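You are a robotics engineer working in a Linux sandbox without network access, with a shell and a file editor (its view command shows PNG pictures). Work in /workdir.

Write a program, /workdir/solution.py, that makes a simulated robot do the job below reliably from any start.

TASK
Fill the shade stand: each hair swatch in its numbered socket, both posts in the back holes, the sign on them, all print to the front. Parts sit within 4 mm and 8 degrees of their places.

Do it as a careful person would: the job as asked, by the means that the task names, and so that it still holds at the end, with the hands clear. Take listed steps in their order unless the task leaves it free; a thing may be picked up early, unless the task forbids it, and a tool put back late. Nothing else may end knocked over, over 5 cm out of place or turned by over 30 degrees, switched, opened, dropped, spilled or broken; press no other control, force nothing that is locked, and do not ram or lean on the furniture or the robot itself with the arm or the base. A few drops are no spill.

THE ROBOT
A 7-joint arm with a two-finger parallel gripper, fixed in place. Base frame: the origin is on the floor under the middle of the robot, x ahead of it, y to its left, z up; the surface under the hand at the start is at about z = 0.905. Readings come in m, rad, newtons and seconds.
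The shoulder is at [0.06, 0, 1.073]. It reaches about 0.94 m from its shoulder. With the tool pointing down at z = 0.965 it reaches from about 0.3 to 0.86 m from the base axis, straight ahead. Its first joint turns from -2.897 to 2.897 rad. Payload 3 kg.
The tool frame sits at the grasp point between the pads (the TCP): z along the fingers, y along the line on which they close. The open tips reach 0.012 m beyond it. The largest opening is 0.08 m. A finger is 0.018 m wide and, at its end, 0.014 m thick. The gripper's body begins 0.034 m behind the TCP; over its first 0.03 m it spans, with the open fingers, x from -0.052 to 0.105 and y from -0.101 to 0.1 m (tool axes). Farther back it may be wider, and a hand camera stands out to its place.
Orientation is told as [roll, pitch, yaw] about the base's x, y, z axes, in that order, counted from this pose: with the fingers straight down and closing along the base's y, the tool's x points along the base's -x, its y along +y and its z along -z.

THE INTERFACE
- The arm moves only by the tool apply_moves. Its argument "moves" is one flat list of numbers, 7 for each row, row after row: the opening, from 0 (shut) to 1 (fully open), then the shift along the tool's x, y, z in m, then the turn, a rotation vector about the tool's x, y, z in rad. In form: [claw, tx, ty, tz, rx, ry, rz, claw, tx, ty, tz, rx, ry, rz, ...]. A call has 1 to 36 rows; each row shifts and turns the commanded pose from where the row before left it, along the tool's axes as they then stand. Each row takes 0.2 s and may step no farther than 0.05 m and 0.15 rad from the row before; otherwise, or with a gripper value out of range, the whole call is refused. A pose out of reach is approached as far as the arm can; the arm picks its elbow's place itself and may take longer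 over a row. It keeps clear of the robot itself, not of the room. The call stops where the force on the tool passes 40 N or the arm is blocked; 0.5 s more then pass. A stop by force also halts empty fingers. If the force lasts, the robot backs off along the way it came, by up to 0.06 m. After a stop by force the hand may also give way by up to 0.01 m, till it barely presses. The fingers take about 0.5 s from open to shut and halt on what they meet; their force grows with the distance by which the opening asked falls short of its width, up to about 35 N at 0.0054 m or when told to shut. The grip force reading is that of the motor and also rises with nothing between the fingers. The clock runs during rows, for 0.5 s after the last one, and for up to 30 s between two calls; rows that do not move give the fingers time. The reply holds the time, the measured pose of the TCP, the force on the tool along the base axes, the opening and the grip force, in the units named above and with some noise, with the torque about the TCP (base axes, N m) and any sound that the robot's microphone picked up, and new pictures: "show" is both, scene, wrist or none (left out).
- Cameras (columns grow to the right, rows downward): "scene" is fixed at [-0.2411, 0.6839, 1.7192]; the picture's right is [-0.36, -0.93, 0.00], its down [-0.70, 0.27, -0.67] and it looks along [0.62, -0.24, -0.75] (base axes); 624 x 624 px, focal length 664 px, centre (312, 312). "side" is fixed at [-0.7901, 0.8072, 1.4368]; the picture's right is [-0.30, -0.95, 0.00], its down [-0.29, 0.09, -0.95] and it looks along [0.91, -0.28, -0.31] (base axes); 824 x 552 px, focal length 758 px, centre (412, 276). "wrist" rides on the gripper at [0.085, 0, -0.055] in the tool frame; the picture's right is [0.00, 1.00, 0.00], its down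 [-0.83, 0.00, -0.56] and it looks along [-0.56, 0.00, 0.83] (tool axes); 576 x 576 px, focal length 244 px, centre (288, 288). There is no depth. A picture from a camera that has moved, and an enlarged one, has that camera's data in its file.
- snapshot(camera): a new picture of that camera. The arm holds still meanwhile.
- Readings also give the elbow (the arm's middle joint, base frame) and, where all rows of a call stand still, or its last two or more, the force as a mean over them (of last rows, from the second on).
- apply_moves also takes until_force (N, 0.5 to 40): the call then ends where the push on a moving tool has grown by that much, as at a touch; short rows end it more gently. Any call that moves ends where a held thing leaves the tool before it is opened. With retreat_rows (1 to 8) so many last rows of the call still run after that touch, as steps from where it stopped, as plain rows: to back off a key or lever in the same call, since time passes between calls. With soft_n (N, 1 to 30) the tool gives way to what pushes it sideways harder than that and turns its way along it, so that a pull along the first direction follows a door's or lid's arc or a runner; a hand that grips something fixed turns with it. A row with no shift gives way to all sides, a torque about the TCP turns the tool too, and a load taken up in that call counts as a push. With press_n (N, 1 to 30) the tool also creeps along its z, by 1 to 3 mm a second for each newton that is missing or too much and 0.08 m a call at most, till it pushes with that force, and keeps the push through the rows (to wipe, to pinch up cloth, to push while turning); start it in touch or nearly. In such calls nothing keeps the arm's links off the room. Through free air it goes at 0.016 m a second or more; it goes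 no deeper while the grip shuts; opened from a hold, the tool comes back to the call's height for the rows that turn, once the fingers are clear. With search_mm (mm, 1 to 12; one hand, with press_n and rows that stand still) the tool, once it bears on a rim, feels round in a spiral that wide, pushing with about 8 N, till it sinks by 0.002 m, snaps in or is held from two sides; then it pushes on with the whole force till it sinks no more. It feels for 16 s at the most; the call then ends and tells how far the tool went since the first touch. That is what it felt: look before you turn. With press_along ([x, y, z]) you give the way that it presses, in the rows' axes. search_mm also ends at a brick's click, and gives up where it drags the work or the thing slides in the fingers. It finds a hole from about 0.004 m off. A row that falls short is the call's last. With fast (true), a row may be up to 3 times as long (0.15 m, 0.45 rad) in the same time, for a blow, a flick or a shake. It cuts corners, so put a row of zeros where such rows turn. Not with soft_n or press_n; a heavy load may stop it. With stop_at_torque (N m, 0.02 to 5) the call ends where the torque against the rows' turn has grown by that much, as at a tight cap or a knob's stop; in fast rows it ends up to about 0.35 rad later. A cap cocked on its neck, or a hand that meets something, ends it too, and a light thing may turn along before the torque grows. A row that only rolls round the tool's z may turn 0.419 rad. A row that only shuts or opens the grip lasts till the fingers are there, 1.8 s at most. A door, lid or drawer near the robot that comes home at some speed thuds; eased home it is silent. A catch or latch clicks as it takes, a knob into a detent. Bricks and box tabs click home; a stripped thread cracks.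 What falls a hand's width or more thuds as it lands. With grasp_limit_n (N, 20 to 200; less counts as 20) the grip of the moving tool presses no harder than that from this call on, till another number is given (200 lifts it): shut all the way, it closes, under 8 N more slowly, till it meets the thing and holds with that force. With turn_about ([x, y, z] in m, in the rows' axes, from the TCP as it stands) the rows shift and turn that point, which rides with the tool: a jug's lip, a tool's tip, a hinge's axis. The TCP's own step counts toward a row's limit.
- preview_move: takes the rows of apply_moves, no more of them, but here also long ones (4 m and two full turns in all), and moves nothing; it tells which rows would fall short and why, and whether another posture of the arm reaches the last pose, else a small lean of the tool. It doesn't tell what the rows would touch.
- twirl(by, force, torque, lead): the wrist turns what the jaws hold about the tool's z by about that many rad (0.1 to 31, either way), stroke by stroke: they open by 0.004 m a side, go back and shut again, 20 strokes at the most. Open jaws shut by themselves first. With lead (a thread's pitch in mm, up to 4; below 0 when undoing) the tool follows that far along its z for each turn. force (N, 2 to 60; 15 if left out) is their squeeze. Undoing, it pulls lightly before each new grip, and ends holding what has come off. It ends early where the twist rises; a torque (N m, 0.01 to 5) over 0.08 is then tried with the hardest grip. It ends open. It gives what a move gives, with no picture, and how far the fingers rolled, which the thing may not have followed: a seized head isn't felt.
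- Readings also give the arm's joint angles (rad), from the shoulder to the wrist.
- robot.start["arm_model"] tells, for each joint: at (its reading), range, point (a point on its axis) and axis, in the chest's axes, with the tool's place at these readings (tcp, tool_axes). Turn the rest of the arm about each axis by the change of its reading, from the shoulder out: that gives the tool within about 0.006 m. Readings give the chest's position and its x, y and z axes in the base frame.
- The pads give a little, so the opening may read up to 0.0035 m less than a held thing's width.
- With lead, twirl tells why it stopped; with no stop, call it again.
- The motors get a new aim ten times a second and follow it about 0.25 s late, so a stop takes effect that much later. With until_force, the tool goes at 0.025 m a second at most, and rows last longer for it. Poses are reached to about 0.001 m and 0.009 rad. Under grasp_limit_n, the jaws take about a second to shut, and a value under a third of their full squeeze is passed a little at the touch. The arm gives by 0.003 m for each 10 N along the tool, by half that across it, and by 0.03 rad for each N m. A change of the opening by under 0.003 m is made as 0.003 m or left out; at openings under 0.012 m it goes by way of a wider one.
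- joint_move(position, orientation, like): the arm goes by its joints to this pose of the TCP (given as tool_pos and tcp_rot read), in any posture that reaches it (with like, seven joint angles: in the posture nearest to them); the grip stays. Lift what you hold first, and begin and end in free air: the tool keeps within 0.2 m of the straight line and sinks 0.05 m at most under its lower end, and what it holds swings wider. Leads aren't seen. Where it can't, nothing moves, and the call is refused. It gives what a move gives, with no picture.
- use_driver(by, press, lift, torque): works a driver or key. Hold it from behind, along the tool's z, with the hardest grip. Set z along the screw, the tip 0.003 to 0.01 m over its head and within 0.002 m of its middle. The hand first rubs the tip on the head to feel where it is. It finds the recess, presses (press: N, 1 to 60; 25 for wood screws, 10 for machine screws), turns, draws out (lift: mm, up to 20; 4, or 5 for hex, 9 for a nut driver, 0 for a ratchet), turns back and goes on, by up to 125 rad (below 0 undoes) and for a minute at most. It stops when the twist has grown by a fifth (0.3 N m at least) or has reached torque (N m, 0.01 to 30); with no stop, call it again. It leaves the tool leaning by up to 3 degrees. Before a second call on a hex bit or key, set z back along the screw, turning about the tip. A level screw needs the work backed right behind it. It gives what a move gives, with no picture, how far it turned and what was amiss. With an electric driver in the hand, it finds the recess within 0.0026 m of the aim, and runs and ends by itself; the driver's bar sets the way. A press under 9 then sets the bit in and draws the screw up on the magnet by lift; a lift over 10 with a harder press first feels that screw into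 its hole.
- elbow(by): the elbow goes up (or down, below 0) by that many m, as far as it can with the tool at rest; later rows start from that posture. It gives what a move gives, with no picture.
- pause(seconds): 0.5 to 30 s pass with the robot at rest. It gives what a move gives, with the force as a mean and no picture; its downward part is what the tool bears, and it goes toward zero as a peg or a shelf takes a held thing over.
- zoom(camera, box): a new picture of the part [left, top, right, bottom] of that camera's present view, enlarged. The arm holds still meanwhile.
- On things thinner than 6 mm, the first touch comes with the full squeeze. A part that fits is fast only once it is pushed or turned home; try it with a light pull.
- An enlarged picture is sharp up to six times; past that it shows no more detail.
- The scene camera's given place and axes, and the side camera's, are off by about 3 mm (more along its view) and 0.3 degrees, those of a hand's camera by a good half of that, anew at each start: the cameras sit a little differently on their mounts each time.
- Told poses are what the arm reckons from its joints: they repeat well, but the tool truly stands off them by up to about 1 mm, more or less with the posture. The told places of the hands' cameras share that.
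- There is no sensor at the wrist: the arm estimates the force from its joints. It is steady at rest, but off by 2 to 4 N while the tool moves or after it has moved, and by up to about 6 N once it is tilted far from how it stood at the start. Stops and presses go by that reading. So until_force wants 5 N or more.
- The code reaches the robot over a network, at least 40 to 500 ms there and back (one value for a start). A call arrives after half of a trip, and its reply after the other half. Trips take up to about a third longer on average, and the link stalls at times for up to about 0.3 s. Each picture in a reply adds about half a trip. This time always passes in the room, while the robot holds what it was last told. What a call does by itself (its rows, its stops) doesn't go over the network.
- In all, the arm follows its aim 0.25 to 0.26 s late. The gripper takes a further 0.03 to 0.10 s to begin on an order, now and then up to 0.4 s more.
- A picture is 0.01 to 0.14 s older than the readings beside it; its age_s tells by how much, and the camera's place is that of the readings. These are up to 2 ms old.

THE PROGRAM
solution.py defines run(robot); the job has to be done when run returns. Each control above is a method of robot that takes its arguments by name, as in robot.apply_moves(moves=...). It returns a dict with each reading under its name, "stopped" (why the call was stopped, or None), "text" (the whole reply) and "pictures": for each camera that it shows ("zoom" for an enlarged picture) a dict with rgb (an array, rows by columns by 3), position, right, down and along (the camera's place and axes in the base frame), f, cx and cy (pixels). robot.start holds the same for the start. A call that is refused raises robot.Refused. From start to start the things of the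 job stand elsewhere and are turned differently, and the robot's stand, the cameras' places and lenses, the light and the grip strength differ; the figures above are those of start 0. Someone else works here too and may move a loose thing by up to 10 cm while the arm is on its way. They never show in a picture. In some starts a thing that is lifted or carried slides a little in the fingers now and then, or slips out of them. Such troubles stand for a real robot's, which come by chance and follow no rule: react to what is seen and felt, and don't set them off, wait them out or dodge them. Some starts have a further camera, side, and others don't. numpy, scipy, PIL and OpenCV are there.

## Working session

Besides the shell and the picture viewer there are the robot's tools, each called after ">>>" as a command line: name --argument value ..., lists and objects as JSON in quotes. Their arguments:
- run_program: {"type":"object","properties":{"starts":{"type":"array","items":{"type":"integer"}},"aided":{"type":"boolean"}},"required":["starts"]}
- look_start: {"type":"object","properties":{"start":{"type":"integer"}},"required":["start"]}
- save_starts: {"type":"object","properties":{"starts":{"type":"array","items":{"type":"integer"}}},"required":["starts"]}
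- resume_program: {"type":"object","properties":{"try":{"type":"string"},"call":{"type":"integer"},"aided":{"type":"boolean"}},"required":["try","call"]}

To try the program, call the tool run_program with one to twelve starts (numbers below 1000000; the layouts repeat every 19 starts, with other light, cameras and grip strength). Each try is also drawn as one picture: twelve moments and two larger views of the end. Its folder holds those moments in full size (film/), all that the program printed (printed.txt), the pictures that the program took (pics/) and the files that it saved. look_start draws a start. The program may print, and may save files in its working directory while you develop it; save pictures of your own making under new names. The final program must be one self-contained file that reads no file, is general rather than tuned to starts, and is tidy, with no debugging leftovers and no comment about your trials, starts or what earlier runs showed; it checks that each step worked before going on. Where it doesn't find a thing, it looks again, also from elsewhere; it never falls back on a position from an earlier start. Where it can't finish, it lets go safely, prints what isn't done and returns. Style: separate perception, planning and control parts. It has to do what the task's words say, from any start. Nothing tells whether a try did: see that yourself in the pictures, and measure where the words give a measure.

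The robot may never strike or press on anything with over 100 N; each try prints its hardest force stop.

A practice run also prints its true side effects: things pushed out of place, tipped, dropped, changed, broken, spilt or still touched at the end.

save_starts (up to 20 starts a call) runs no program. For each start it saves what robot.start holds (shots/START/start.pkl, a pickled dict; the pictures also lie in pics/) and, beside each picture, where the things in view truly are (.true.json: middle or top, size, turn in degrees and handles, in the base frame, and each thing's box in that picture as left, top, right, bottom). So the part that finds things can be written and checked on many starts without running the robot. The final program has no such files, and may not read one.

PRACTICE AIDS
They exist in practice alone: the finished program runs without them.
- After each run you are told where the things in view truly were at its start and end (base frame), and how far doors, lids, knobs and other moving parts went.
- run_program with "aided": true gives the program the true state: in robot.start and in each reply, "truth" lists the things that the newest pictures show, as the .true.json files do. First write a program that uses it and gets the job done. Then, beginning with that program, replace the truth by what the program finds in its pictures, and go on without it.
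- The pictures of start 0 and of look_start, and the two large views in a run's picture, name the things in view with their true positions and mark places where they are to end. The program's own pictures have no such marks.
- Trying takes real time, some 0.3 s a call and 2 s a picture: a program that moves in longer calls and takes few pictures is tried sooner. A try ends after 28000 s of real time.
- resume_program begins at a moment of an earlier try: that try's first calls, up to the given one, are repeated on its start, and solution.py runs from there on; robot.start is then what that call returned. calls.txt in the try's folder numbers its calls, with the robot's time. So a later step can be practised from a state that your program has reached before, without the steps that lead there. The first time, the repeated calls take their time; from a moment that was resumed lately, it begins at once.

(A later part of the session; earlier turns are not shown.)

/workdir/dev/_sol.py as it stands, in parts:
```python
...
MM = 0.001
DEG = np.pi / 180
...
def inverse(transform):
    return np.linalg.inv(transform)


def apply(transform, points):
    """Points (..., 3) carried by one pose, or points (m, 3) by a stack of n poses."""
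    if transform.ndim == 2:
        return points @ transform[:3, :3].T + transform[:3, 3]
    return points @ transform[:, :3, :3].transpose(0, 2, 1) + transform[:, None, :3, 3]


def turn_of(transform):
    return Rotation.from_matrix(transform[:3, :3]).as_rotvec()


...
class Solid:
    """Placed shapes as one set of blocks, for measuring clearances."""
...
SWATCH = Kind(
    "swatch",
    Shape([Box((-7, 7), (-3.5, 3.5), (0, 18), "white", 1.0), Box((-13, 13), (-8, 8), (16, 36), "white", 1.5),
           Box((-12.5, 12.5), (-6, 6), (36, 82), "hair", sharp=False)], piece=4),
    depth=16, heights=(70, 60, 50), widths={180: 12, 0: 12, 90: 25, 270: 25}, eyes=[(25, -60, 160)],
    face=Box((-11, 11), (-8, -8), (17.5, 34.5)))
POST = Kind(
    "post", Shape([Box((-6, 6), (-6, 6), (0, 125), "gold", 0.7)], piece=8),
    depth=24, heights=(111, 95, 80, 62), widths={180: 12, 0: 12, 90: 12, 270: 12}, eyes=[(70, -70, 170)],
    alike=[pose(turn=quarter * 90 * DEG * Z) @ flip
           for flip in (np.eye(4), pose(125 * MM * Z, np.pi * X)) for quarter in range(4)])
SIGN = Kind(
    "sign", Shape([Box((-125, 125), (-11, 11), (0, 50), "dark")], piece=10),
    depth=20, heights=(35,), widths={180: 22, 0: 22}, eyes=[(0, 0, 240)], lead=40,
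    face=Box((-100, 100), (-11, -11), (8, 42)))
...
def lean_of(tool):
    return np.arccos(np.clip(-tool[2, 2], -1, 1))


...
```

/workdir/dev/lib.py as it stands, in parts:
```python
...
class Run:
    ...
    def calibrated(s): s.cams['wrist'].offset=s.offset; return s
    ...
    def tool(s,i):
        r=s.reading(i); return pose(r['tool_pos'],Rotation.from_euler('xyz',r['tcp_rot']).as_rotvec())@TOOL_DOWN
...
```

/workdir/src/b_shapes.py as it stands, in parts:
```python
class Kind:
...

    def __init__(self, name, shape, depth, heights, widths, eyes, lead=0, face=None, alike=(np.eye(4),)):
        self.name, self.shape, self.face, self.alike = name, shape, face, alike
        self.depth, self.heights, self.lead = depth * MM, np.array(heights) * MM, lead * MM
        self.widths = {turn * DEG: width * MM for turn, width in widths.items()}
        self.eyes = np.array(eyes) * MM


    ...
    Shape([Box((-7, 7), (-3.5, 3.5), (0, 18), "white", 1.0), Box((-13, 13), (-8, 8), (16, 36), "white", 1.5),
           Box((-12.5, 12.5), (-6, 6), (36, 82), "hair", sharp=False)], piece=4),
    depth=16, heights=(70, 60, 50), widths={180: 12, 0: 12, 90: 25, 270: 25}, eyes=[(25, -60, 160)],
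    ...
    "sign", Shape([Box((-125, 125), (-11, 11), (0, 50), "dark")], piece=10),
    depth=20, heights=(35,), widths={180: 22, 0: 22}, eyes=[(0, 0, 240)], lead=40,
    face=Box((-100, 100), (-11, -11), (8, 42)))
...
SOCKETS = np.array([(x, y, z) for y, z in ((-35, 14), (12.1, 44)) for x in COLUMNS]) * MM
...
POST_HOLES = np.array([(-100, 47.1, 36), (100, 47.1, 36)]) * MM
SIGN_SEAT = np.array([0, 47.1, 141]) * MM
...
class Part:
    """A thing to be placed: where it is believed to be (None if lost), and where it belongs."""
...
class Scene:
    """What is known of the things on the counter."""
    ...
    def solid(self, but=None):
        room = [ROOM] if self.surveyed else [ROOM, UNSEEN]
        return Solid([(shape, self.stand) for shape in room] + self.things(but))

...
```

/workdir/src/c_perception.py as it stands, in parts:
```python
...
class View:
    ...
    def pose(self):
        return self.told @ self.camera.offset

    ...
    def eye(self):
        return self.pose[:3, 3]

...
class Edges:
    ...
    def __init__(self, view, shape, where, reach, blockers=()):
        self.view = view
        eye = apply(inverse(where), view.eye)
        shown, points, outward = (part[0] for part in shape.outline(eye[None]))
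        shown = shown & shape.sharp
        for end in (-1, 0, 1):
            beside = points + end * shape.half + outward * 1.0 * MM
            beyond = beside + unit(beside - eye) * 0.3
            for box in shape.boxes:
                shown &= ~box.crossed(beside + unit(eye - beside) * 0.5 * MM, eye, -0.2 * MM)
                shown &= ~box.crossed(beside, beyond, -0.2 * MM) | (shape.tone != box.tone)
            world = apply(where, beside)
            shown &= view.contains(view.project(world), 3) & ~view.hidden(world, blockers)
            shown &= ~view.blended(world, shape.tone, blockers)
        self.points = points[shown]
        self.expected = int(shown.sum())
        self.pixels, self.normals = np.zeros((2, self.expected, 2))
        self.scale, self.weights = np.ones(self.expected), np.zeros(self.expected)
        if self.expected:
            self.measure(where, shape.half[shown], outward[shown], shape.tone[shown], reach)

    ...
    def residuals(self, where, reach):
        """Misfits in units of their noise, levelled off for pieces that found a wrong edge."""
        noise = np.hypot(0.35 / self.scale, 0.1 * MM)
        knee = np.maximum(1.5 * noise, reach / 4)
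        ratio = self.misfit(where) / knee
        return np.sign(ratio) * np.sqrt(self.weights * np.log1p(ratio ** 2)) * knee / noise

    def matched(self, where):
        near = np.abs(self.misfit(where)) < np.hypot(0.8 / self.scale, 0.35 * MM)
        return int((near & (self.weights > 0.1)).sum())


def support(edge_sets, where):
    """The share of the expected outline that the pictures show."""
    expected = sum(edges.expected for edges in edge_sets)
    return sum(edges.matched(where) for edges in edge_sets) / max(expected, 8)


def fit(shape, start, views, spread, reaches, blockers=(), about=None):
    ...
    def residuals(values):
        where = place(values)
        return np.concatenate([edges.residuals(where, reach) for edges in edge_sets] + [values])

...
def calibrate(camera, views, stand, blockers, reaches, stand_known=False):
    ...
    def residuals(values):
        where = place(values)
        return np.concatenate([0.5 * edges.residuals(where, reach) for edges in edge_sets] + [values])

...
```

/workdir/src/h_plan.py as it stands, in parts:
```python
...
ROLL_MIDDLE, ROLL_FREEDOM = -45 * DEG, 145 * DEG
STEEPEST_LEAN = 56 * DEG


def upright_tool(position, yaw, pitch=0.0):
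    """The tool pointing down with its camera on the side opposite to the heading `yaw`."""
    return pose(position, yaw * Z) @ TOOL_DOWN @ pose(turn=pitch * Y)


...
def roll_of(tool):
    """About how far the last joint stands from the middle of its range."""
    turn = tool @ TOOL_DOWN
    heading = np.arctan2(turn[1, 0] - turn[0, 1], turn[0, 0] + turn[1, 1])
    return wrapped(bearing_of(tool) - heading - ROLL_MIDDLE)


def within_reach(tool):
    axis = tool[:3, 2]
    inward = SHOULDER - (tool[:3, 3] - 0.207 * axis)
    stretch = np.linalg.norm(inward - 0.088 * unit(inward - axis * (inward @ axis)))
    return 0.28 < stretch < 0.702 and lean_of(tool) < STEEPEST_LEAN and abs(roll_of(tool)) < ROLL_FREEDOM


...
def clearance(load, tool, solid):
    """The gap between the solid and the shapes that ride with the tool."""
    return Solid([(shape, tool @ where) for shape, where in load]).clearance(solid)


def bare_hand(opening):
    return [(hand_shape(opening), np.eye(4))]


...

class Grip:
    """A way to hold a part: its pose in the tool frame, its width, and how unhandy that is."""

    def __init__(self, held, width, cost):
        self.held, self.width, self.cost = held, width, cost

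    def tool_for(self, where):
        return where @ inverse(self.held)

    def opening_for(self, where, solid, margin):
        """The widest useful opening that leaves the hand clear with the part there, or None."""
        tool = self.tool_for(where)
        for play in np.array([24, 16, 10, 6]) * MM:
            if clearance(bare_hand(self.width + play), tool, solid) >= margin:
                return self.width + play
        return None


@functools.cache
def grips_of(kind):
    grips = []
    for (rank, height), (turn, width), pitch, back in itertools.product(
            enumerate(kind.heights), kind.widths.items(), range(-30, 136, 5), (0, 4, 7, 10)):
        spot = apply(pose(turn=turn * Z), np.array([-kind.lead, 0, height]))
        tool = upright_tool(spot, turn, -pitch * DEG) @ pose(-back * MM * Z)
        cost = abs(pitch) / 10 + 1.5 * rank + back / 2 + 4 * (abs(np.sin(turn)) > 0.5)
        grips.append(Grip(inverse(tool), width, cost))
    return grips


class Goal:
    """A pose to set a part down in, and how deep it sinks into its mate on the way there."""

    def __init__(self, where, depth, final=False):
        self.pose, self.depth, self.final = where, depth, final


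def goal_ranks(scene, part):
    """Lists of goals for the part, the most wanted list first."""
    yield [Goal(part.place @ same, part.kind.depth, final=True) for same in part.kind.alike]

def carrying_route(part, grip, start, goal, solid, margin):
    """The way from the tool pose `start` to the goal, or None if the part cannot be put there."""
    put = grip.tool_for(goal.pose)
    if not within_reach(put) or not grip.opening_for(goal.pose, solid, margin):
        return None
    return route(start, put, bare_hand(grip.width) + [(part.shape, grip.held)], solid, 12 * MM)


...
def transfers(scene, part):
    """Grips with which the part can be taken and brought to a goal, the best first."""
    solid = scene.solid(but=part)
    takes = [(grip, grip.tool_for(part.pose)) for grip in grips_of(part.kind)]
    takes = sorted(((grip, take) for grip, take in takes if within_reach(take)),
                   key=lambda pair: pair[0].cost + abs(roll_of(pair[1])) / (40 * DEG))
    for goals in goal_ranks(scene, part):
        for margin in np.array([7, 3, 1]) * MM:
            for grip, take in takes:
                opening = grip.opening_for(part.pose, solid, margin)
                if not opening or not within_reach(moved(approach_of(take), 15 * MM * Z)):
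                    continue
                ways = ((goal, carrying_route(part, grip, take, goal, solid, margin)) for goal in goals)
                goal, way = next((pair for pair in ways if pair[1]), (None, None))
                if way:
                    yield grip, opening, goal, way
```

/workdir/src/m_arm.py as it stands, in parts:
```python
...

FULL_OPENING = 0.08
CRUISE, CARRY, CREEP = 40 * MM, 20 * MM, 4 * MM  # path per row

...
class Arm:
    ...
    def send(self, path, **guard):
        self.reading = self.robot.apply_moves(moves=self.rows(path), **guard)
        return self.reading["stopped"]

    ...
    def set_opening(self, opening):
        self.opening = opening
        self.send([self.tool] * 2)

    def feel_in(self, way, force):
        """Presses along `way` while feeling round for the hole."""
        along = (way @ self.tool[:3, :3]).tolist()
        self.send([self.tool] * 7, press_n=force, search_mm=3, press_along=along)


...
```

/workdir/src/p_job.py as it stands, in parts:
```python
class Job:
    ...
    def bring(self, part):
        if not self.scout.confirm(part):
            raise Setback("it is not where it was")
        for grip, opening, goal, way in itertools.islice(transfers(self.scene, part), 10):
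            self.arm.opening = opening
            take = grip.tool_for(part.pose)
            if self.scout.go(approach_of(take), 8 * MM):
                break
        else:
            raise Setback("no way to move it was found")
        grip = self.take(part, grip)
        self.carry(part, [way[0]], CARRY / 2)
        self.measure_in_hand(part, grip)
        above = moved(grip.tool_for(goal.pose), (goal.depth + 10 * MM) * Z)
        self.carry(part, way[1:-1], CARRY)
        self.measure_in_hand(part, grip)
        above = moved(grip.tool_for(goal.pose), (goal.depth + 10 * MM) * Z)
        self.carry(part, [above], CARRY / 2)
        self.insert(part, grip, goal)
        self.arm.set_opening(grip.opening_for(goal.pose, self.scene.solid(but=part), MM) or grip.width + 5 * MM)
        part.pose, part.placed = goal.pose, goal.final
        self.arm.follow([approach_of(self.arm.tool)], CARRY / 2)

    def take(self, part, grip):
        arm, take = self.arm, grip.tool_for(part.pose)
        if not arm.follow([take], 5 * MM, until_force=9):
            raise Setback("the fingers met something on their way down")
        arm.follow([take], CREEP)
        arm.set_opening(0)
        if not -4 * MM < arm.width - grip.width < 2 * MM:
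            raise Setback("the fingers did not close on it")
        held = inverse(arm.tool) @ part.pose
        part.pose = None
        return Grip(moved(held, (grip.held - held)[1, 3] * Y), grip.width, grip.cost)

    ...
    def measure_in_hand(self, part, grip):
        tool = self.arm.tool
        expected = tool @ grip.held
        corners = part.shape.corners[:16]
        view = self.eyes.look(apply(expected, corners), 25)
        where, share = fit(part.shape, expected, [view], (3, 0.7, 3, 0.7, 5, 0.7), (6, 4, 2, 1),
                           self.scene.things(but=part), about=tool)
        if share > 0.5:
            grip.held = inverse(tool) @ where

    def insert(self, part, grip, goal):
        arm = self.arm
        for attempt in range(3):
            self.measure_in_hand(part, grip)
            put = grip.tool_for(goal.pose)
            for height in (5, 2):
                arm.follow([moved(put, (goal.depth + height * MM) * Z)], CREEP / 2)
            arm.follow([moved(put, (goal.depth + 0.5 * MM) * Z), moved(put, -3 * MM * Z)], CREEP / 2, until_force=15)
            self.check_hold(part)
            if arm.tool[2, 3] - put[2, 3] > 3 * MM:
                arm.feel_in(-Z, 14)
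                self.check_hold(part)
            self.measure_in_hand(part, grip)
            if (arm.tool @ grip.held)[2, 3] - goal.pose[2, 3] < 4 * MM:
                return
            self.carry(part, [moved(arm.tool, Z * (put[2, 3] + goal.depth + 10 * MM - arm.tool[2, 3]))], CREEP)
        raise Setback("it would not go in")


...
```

View /workdir/v/a.png

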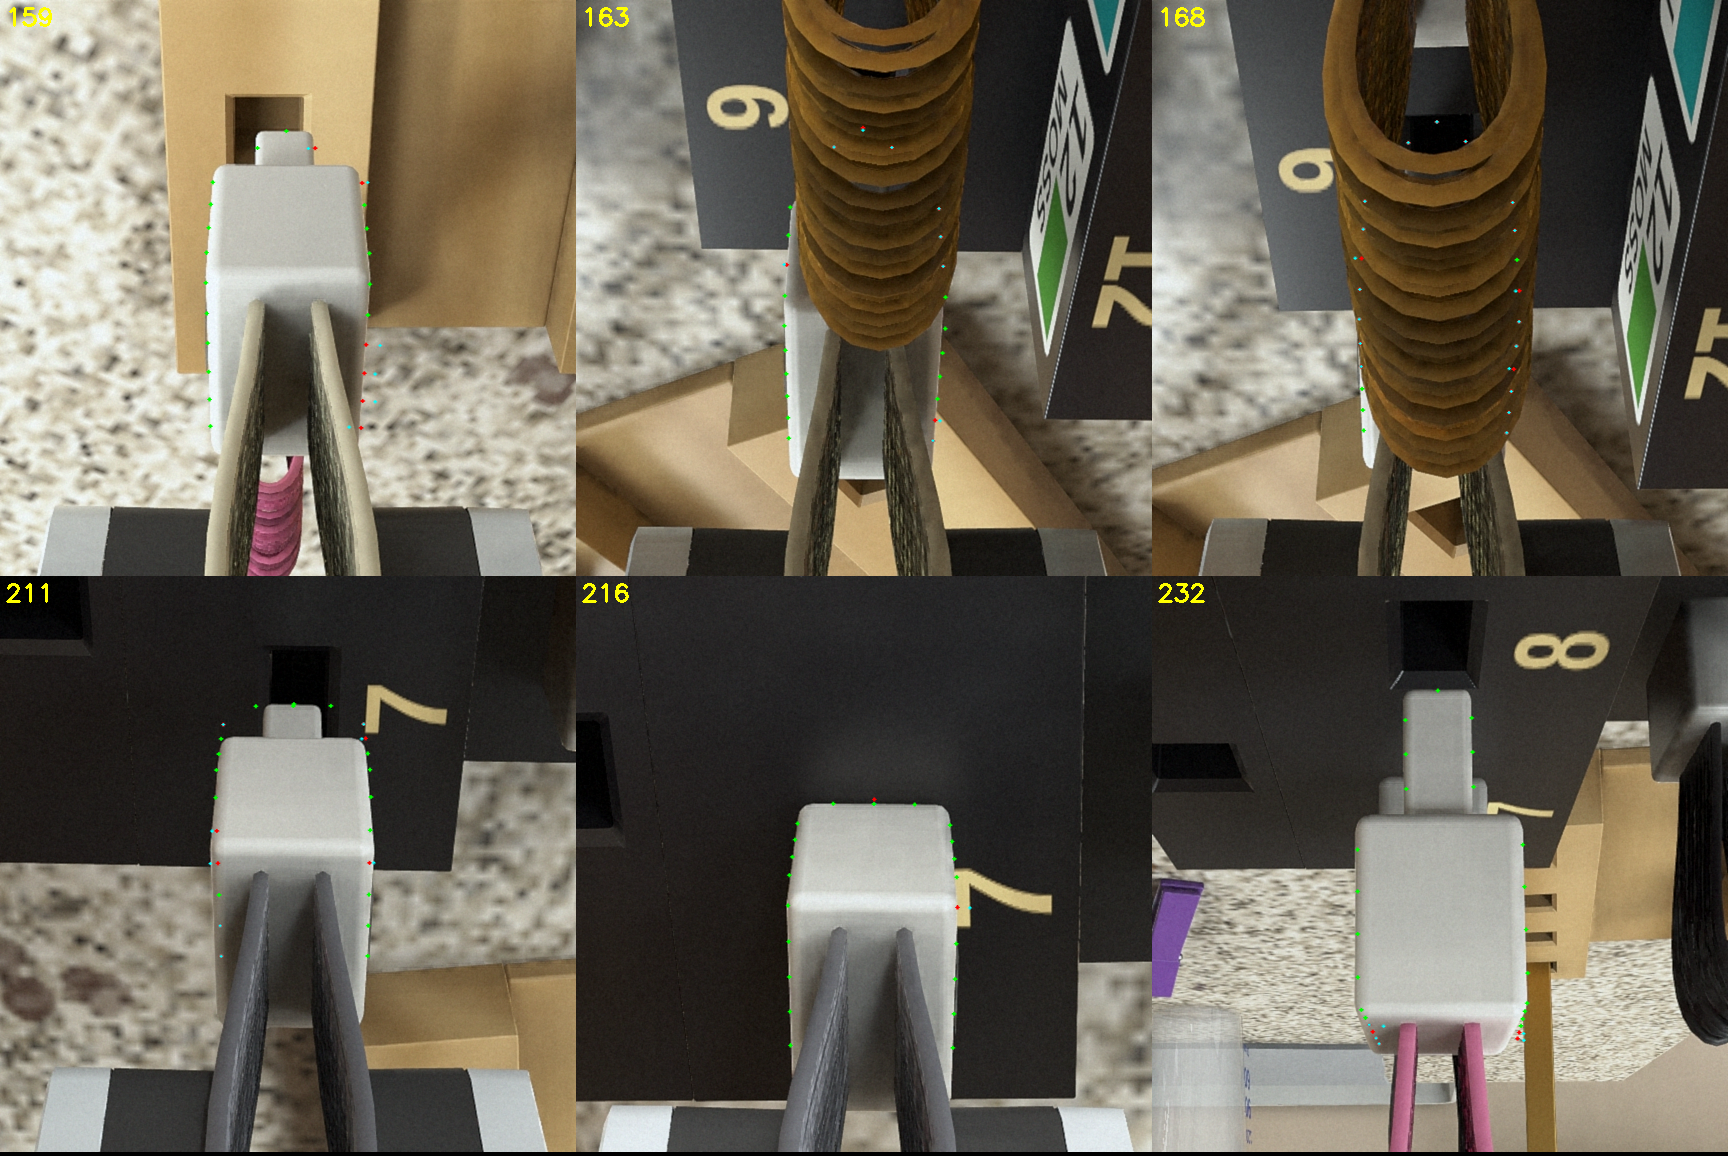

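```bash
cd /workdir/dev; cat > held.py <<'EOF'
"""true in-hand offsets (centre of the part in the tool frame) against the fits"""
from lib import *
SH=dict(swatch=SWATCH.shape,post=POST.shape,sign=SIGN.shape)
def held_events(R):
    out=[];last=None
    for i in R.shots:
        r=R.log[i][2]
        if 'measure_in_hand' not in r['who'] or 'truth' not in r: continue
        T=R.tool(i); ts=[t for t in r['truth'] if 'holder' not in t['name'] and 'stand' not in t['name']]
        fits=[n for n in R.log[i+1][2]['notes'] if n[0]=='fit']
        if not fits or not ts: continue
        W=fits[-1][2][1]; sh=SH[fits[-1][2][3]] if len(fits[-1][2])>3 else SWATCH.shape; c=apply(W,sh.centre)
        t=min(ts,key=lambda t:np.linalg.norm(np.array(t['centre'])-c)); tc=np.array(t['centre'])+Z*(R.stand[2,3]-0.905)
        out.append((i,t['name'],apply(inverse(T),tc)/MM,t.get('tilt',0),lean_of(T)/DEG,apply(inverse(T),c)/MM,np.arccos(W[2,2])/DEG,fits[-1][2][2]))
    return out
if __name__=='__main__':
    R=Run(sys.argv[1]); last=None
    for i,n,tc,tilt,lean,c,ft,sup in held_events(R):
        if n!=last: print('\n'+n[:10],end=': ')
        print(f'{i} [{tc[0]:.0f} {tc[2]:.0f} t{tilt} l{lean:.0f}|{c[0]-tc[0]:.0f} {c[2]-tc[2]:.0f} t{ft:.0f}]',end=' '); last=n
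EOF
python held.py 008_start6; python - <<'EOF'
from lib import *
R=Run('008_start6')
for i in (146,167,215,296): print(i,R.log[i][2]['time']-R.log[i-1][2]['time'],[k+': '+str(v) for k,v in R.log[i][2].items() if k not in R.log[i-3][2]][:4], R.log[i][2]['text'][:200].replace('\n',' | '))
print(R.log[146][2]['text'][-700:])
EOF
```

```text
black hair: 58 [-0 29 t0 l0|0 -0 t1] 60 [-0 31 t0 l0|-1 -1 t2] 62 [-0 30 t2 l2|-0 -1 t2] 66 [-1 30 t0 l0|1 -1 t2] 
brown hair: 78 [-1 28 t1 l0|1 -2 t1] 80 [0 29 t1 l0|0 -2 t2] 82 [-1 29 t1 l2|1 -2 t1] 86 [-1 28 t0 l1|0 -1 t1] 
red hair s: 98 [1 29 t0 l0|0 -1 t0] 100 [1 30 t0 l0|1 -1 t0] 102 [1 30 t0 l0|0 -1 t0] 106 [1 30 t0 l0|-0 -2 t0] 
orange hai: 118 [10 28 t0 l20|1 -3 t3] 120 [11 27 t0 l20|4 -11 t3] 122 [10 27 t3 l22|0 -1 t3] 126 [10 28 t1 l19|-0 1 t1] 
gold hair : 138 [-0 34 t0 l0|-0 -1 t0] 140 [-1 33 t0 l0|0 -1 t0] 142 [-2 34 t0 l0|1 -1 t0] 147 [-1 32 t0 l1|1 -1 t0] 
cream hair: 159 [-1 29 t1 l1|2 -1 t2] 161 [-1 29 t1 l0|0 0 t11] 163 [-1 29 t11 l11|1 -2 t1] 168 [-0 29 t9 l10|1 -1 t1] 170 [-0 29 t9 l10|3 -3 t0] 175 [-0 29 t9 l10|3 -3 t0] 177 [-1 28 t9 l10|4 -3 t0] 182 [0 29 t8 l10|3 -2 t1] 
grey hair : 207 [-0 29 t1 l0|14 -18 t5] 209 [-1 29 t1 l0|1 -1 t2] 211 [-1 29 t2 l2|4 5 t9] 216 [-5 28 t3 l12|2 -1 t4] 
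pink hair : 228 [21 25 t0 l45|-1 1 t3] 230 [21 24 t1 l45|-0 0 t1] 232 [21 24 t1 l44|0 0 t0] 236 [21 24 t1 l44|1 0 t2] 
purple hai: 248 [1 29 t1 l0|-0 -5 t3] 250 [1 28 t1 l0|0 -2 t4] 252 [1 28 t4 l4|-0 -1 t4] 256 [1 29 t0 l1|-0 -1 t0] 
blue hair : 268 [0 29 t1 l0|8 -1 t11] 270 [-0 30 t0 l1|8 -0 t11] 272 [-0 30 t11 l11|1 -1 t10] 276 [1 30 t1 l1|0 -1 t0] 
teal hair : 288 [-0 29 t1 l0|14 -15 t12] 290 [-0 29 t1 l0|2 -2 t6] 292 [-1 29 t7 l7|1 -1 t6] 297 [-0 29 t2 l2|0 -2 t2] 
green hair: 309 [-1 30 t0 l0|3 -15 t11] 311 [1 30 t1 l0|-0 -2 t0] 313 [1 29 t1 l0|-0 -2 t1] 318 [0 29 t0 l2|0 -1 t0] 
gold sign : 330 [-1 48 t1 l1|-1 22 t1] 332 [-2 47 t0 l0|-1 23 t1] 334 [-2 47 t1 l1|-1 23 t0] 338 [-2 47 t1 l1|24 17 t22] 350 [2 48 t1 l1|-1 22 t1] 352 [2 48 t1 l0|-1 22 t1] 354 [2 48 t1 l1|-1 21 t0] 358 [1 48 t0 l0|0 22 t0] 146 17.899999999999977 ['mean force: [-2.02, 1.06, 8.58]', 'the tool went since the first touch: [-0.0009, 0.0005, -0.0018]'] time: 235.2 | tool_pos: [0.4324, 0.2654, 0.9918] | tcp_rot: [-0.011, -0.003, 0.801] | contact_force: [-0.5, -3.8, 10.6] | mean force: [-2.02, 1.06, 8.58] | torque: [-0.28, 0.1, -0.16] | width: 0.0255 | gripper_forc
167 17.30000000000001 ['mean force: [-2.89, 1.79, 8.43]', 'the tool went since the first touch: [-0.0018, -0.0002, -0.0005]'] time: 285.0 | tool_pos: [0.4609, 0.2363, 1.0029] | tcp_rot: [-0.009, -0.18, -0.81] | contact_force: [-1.1, -0.4, 8.7] | mean force: [-2.89, 1.79, 8.43] | torque: [-0.28, -0.2, -0.03] | width: 0.0101 | gripper_force
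215 15.599999999999966 ['mean force: [-2.33, -0.33, 8.07]', 'the tool went since the first touch: [0.0048, -0.007, -0.0071]', 'stopped in row 6: it sank and bears again, or is held from two sides; the commanded pose is now the measured one'] time: 388.7 | tool_pos: [0.333, 0.4295, 1.019] | tcp_rot: [-0.058, 0.197, 2.281] | contact_force: [0.3, 0.5, 1.1] | mean force: [-2.33, -0.33, 8.07] | torque: [-0.1, 0.16, -0.1] | width: 0.0104 | gripper_force: 40.
296 18.199999999999932 ['mean force: [-2.7, 1.51, 7.81]', 'the tool went since the first touch: [-0.0014, -0.003, -0.0002]'] time: 533.4 | tool_pos: [0.4641, 0.2958, 1.0184] | tcp_rot: [-0.042, 0.005, 2.34] | contact_force: [-0.8, -0.5, 8.6] | mean force: [-2.7, 1.51, 7.81] | torque: [-0.23, -0.41, 0.0] | width: 0.0101 | gripper_force: 4
time: 235.2
tool_pos: [0.4324, 0.2654, 0.9918]
tcp_rot: [-0.011, -0.003, 0.801]
contact_force: [-0.5, -3.8, 10.6]
mean force: [-2.02, 1.06, 8.58]
torque: [-0.28, 0.1, -0.16]
width: 0.0255
gripper_force: 39.9
joint angles: [0.808, -0.166, -0.185, 2.48, -0.054, 0.82, -0.14]
elbow: [0.0899, 0.01, 1.398]
joints allow a turn about the tool's z of: [2.269, -3.491]
the tool went since the first touch: [-0.0009, 0.0005, -0.0018]
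chest position: [-0.0003, -0.0, 1.0731]
chest axes: [[1.0, 0.0, 0.0002], [0.0, 1.0, 0.0002], [-0.0002, -0.0002, 1.0]]
```

```bash
cd /workdir; python - <<'EOF'
def sub(p,*pairs):
    s=open(p).read()
    for a,b in pairs:
        assert a in s,(p,a); s=s.replace(a,b)
    open(p,'w').write(s)
sub('src/c_perception.py',
('''        self.points = points[shown]
''','''        self.points, self.outward = points[shown], outward[shown]
'''),
('''        return np.sign(ratio) * np.sqrt(self.weights * np.log1p(ratio ** 2)) * knee / noise
''','''        share = min(1, 12 / max(self.expected, 1))  # the pieces of one view have errors in common
        return np.sign(ratio) * np.sqrt(share * self.weights * np.log1p(ratio ** 2)) * knee / noise
'''),
('''        return int((near & (self.weights > 0.1)).sum())
''','''        return near & (self.weights > 0.1)
'''),
('''    """The share of the expected outline that the pictures show."""
    expected = sum(edges.expected for edges in edge_sets)
    return sum(edges.matched(where) for edges in edge_sets) / max(expected, 8)
''','''    """The share of the expected outline that the pictures show, in its least shown direction."""
    ways = np.concatenate([edges.outward for edges in edge_sets])
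    found = ways[np.concatenate([edges.matched(where) for edges in edge_sets])]
    slack = 0.3 * np.eye(3)
    shares = np.linalg.eigvals(np.linalg.solve(ways.T @ ways + slack, found.T @ found + slack))
    return min(shares.real.min(), len(found) / 10)
'''),
("[0.5 * edges.residuals(where, reach) for edges in edge_sets] + [values])","[edges.residuals(where, reach) for edges in edge_sets] + [values])"))
sub('src/b_shapes.py',
('lead=0, face=None, alike=(np.eye(4),)):\n        self.name, self.shape, self.face, self.alike = name, shape, face, alike',
 'lead=0, tips=(0,), face=None,\n                 alike=(np.eye(4),)):\n        self.name, self.shape, self.face, self.alike = name, shape, face, alike\n        self.tips = np.array(tips) * DEG'),
('heights=(35,), widths={180: 22, 0: 22}, eyes=[(0, 0, 240)], lead=40,','heights=(37,), widths={180: 22, 0: 22}, eyes=[(0, 0, 240)], lead=40,\n    tips=(0, 8, -8, 16, -16, 22, -22, 28, -28, 34, -34),'),
('"hair", sharp=False)], piece=4)','"hair", sharp=False)], piece=2.6)'))
s=open('src/h_plan.py').read()
a=s.index('class Grip:'); b=s.index('class Goal:')
s=s[:a]+'''class Grip:
    """A way to hold a part: its pose in the tool frame, its width, and how unhandy that is.

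    `tip` is the move over one of its bottom edges that the closing fingers give the part.
    """

    def __init__(self, held, width, cost=0.0, tip=np.eye(4)):
        self.held, self.width, self.cost, self.tip = held, width, cost, tip

    def tool_for(self, where):
        return where @ inverse(self.held)

    def taking(self, where):
        return self.tool_for(where @ self.tip)


@functools.cache
def grips_of(kind):
    grips = []
    for (rank, height), (turn, width), pitch, back, tip in itertools.product(
            enumerate(kind.heights), kind.widths.items(), range(-30, 136, 5), (0, 4, 7, 10), kind.tips):
        spot = apply(pose(turn=turn * Z), np.array([-kind.lead, 0, height]))
        tool = upright_tool(spot, turn, -pitch * DEG) @ pose(-back * MM * Z)
        edge = pose(-np.sign(tip) * width / 2 * Y)
        cost = (abs(pitch) / 10 + 1.5 * rank + back / 2 + abs(tip) / (12 * DEG)
                + 6 * (abs(np.sin(turn)) > 0.5) + 3 * (turn == 0))
        grips.append(Grip(inverse(tool), width, cost, edge @ pose(turn=tip * X) @ inverse(edge)))
    return grips


def free_opening(tool, width, own, solid, margin):
    """An opening with which the hand is clear of the part `own` and of all else, or None."""
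    for play in np.array([24, 16, 10, 6, 34, 44, 56]) * MM:
        hand = bare_hand(min(width + play, FULL_OPENING))
        if clearance(hand, tool, solid) >= margin and clearance(hand, tool, own) >= min(play / 4, 4 * MM):
            return min(width + play, FULL_OPENING)
    return None


'''+s[b:]
s=s.replace('''    if not within_reach(put) or not grip.opening_for(goal.pose, solid, margin):
''','''    if not within_reach(put) or clearance(bare_hand(grip.width + 6 * MM), put, solid) < margin:
''').replace('''    solid = scene.solid(but=part)
    takes = [(grip, grip.tool_for(part.pose)) for''','''    solid, own = scene.solid(but=part), Solid([(part.shape, part.pose)])
    takes = [(grip, grip.taking(part.pose)) for''').replace("abs(roll_of(pair[1])) / (40 * DEG)","abs(roll_of(pair[1])) / (90 * DEG)").replace("grip.opening_for(part.pose, solid, margin)","free_opening(take, grip.width, own, solid, margin)").replace("STEEPEST_LEAN = 56 * DEG\n","STEEPEST_LEAN = 56 * DEG\nFULL_OPENING = 0.08\n")
open('src/h_plan.py','w').write(s)
sub('src/m_arm.py',("FULL_OPENING = 0.08\n",""),
('''    def feel_in(self, way, force):
        """Presses along `way` while feeling round for the hole."""
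        along = (way @ self.tool[:3, :3]).tolist()
        self.send([self.tool] * 7, press_n=force, search_mm=3, press_along=along)
''','''    def press_down(self, force, **search):
        self.send([self.tool] * 11, press_n=force, press_along=(-Z @ self.tool[:3, :3]).tolist(), **search)
'''))
sub('src/p_job.py',
("take = grip.tool_for(part.pose)\n            if","take = grip.taking(part.pose)\n            if"),
("arm, take = self.arm, grip.tool_for(part.pose)","arm, take = self.arm, grip.taking(part.pose)"),
("held = inverse(arm.tool) @ part.pose\n","held = inverse(arm.tool) @ part.pose @ grip.tip\n"),
("grip.width, grip.cost)","grip.width)"),
("self.arm.set_opening(grip.opening_for(goal.pose, self.scene.solid(but=part), MM) or grip.width + 5 * MM)",
 "own = Solid([(part.shape, goal.pose)])\n        self.arm.set_opening(free_opening(self.arm.tool, grip.width, own, self.scene.solid(but=part), 2 * MM) or grip.width + 6 * MM)"),
("(3, 0.7, 3, 0.7, 5, 0.7), (6, 4, 2, 1),","(0.6, 0.5, 0.6, 0.5, 0.6, 0.5), (1.5, 1),"),
("corners = part.shape.corners[:16]","corners = part.shape.corners"),
('''                arm.feel_in(-Z, 14)
''','''                arm.press_down(14)
            if arm.tool[2, 3] - put[2, 3] > 3 * MM:
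                arm.press_down(14, search_mm=3)
'''))
EOF
cd dev; cat > k12.py <<'EOF'
from lib import *
R=Run('008_start6').calibrated(); sc=Scene(); sc.stand=R.stand; sc.surveyed=True
sc.parts=[Part(SWATCH,R.stand@pose(p)) for p in SOCKETS]+[Part(POST,R.stand@pose(p)) for p in POST_HOLES]
for u,v,y in ((40,-125,11),(57,-105,7),(-41,-103,-4),(0,-85,0),(0,-160,0)):
    s=Part(SIGN,R.stand@pose((u*MM,v*MM,0),y*DEG*Z)); s.place=R.stand@pose(SIGN_SEAT); t0=time.time()
    g=next(transfers(sc,s),None)
    print(u,v,y,g and (round(g[0].cost,1),(turn_of(g[0].tip)/DEG).round(),round(g[1]/MM),round(lean_of(g[0].taking(s.pose))/DEG),(g[3][0][2,3]-0.904).round(3)),round(time.time()-t0,1))
EOF
python k12.py; ./build.sh dev/hook.py
```

```text
40 -125 11 (np.float64(9.8), array([22.,  0.,  0.]), 66, 37, np.float64(0.223)) 1.7
57 -105 7 (np.float64(10.3), array([28.,  0.,  0.]), 78, 40, np.float64(0.222)) 1.7
-41 -103 -4 None 3.9
0 -85 0 None 6.3
0 -160 0 (np.float64(3.0), array([0., 0., 0.]), 46, 30, np.float64(0.214)) 0.1
1261 solution.py
```

```bash
cd /workdir; sed -i 's/return 0.28 < stretch/return 0.21 < stretch/' src/h_plan.py; cd dev; python k12.py; cat > k13.py <<'EOF'
from lib import *
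R=Run('008_start6').calibrated(); sc=Scene(); sc.stand=R.stand; sc.surveyed=True
sc.parts=[Part(SWATCH,R.stand@pose(p)) for p in SOCKETS]+[Part(POST,R.stand@pose(p)) for p in POST_HOLES]
W=R.stand@pose((-41*MM,-103*MM,0),-4*DEG*Z); solid=sc.solid(); own=Solid([(SIGN.shape,W)])
for g in grips_of(SIGN):
    h=inverse(g.held)
    if abs(h[2,2]+1)<1e-6 and h[0,3]>0 and turn_of(g.tip)[0]>0.2:
        t=g.taking(W); print(round(h[2,3]/MM),round(turn_of(g.tip)[0]/DEG),[(o,round(clearance(bare_hand(o*MM),t,solid)/MM),round(clearance(bare_hand(o*MM),t,own)/MM)) for o in (46,56,66,78)])
EOF
python k13.py
```

```text
40 -125 11 (np.float64(1.8), array([22.,  0.,  0.]), 66, 22, np.float64(0.215)) 0.4
57 -105 7 (np.float64(1.8), array([22.,  0.,  0.]), 66, 22, np.float64(0.215)) 0.1
-41 -103 -4 (np.float64(2.3), array([22.,  0.,  0.]), 66, 23, np.float64(0.215)) 0.2
0 -85 0 (np.float64(3.8), array([22.,  0.,  0.]), 66, 22, np.float64(0.219)) 0.4
0 -160 0 (np.float64(0.0), array([0., 0., 0.]), 46, 0, np.float64(0.214)) 0.1
37 16 [(46, 1, -1), (56, 1, 4), (66, 1, 9), (78, 1, 15)]
37 22 [(46, 12, -5), (56, 12, 0), (66, 11, 5), (78, 9, 11)]
37 28 [(46, 11, -9), (56, 9, -4), (66, 6, 1), (78, 3, 7)]
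37 34 [(46, 7, -9), (56, 4, -6), (66, 2, -2), (78, -2, 4)]
41 16 [(46, 5, -1), (56, 5, 4), (66, 5, 9), (78, 5, 15)]
41 22 [(46, 16, -5), (56, 16, 0), (66, 15, 5), (78, 12, 11)]
41 28 [(46, 14, -7), (56, 12, -4), (66, 10, 1), (78, 7, 7)]
41 34 [(46, 10, -6), (56, 8, -3), (66, 5, 0), (78, 2, 4)]
44 16 [(46, 8, -1), (56, 8, 4), (66, 8, 9), (78, 8, 15)]
44 22 [(46, 19, -5), (56, 19, 0), (66, 17, 5), (78, 15, 11)]
44 28 [(46, 17, -4), (56, 15, -2), (66, 12, 1), (78, 10, 7)]
44 34 [(46, 13, -3), (56, 10, 0), (66, 7, 2), (78, 4, 6)]
47 16 [(46, 11, -1), (56, 11, 4), (66, 11, 9), (78, 11, 15)]
47 22 [(46, 22, -3), (56, 22, 0), (66, 20, 5), (78, 18, 11)]
47 28 [(46, 20, -2), (56, 17, 1), (66, 15, 3), (78, 12, 7)]
47 34 [(46, 15, -1), (56, 13, 2), (66, 10, 5), (78, 6, 8)]
```

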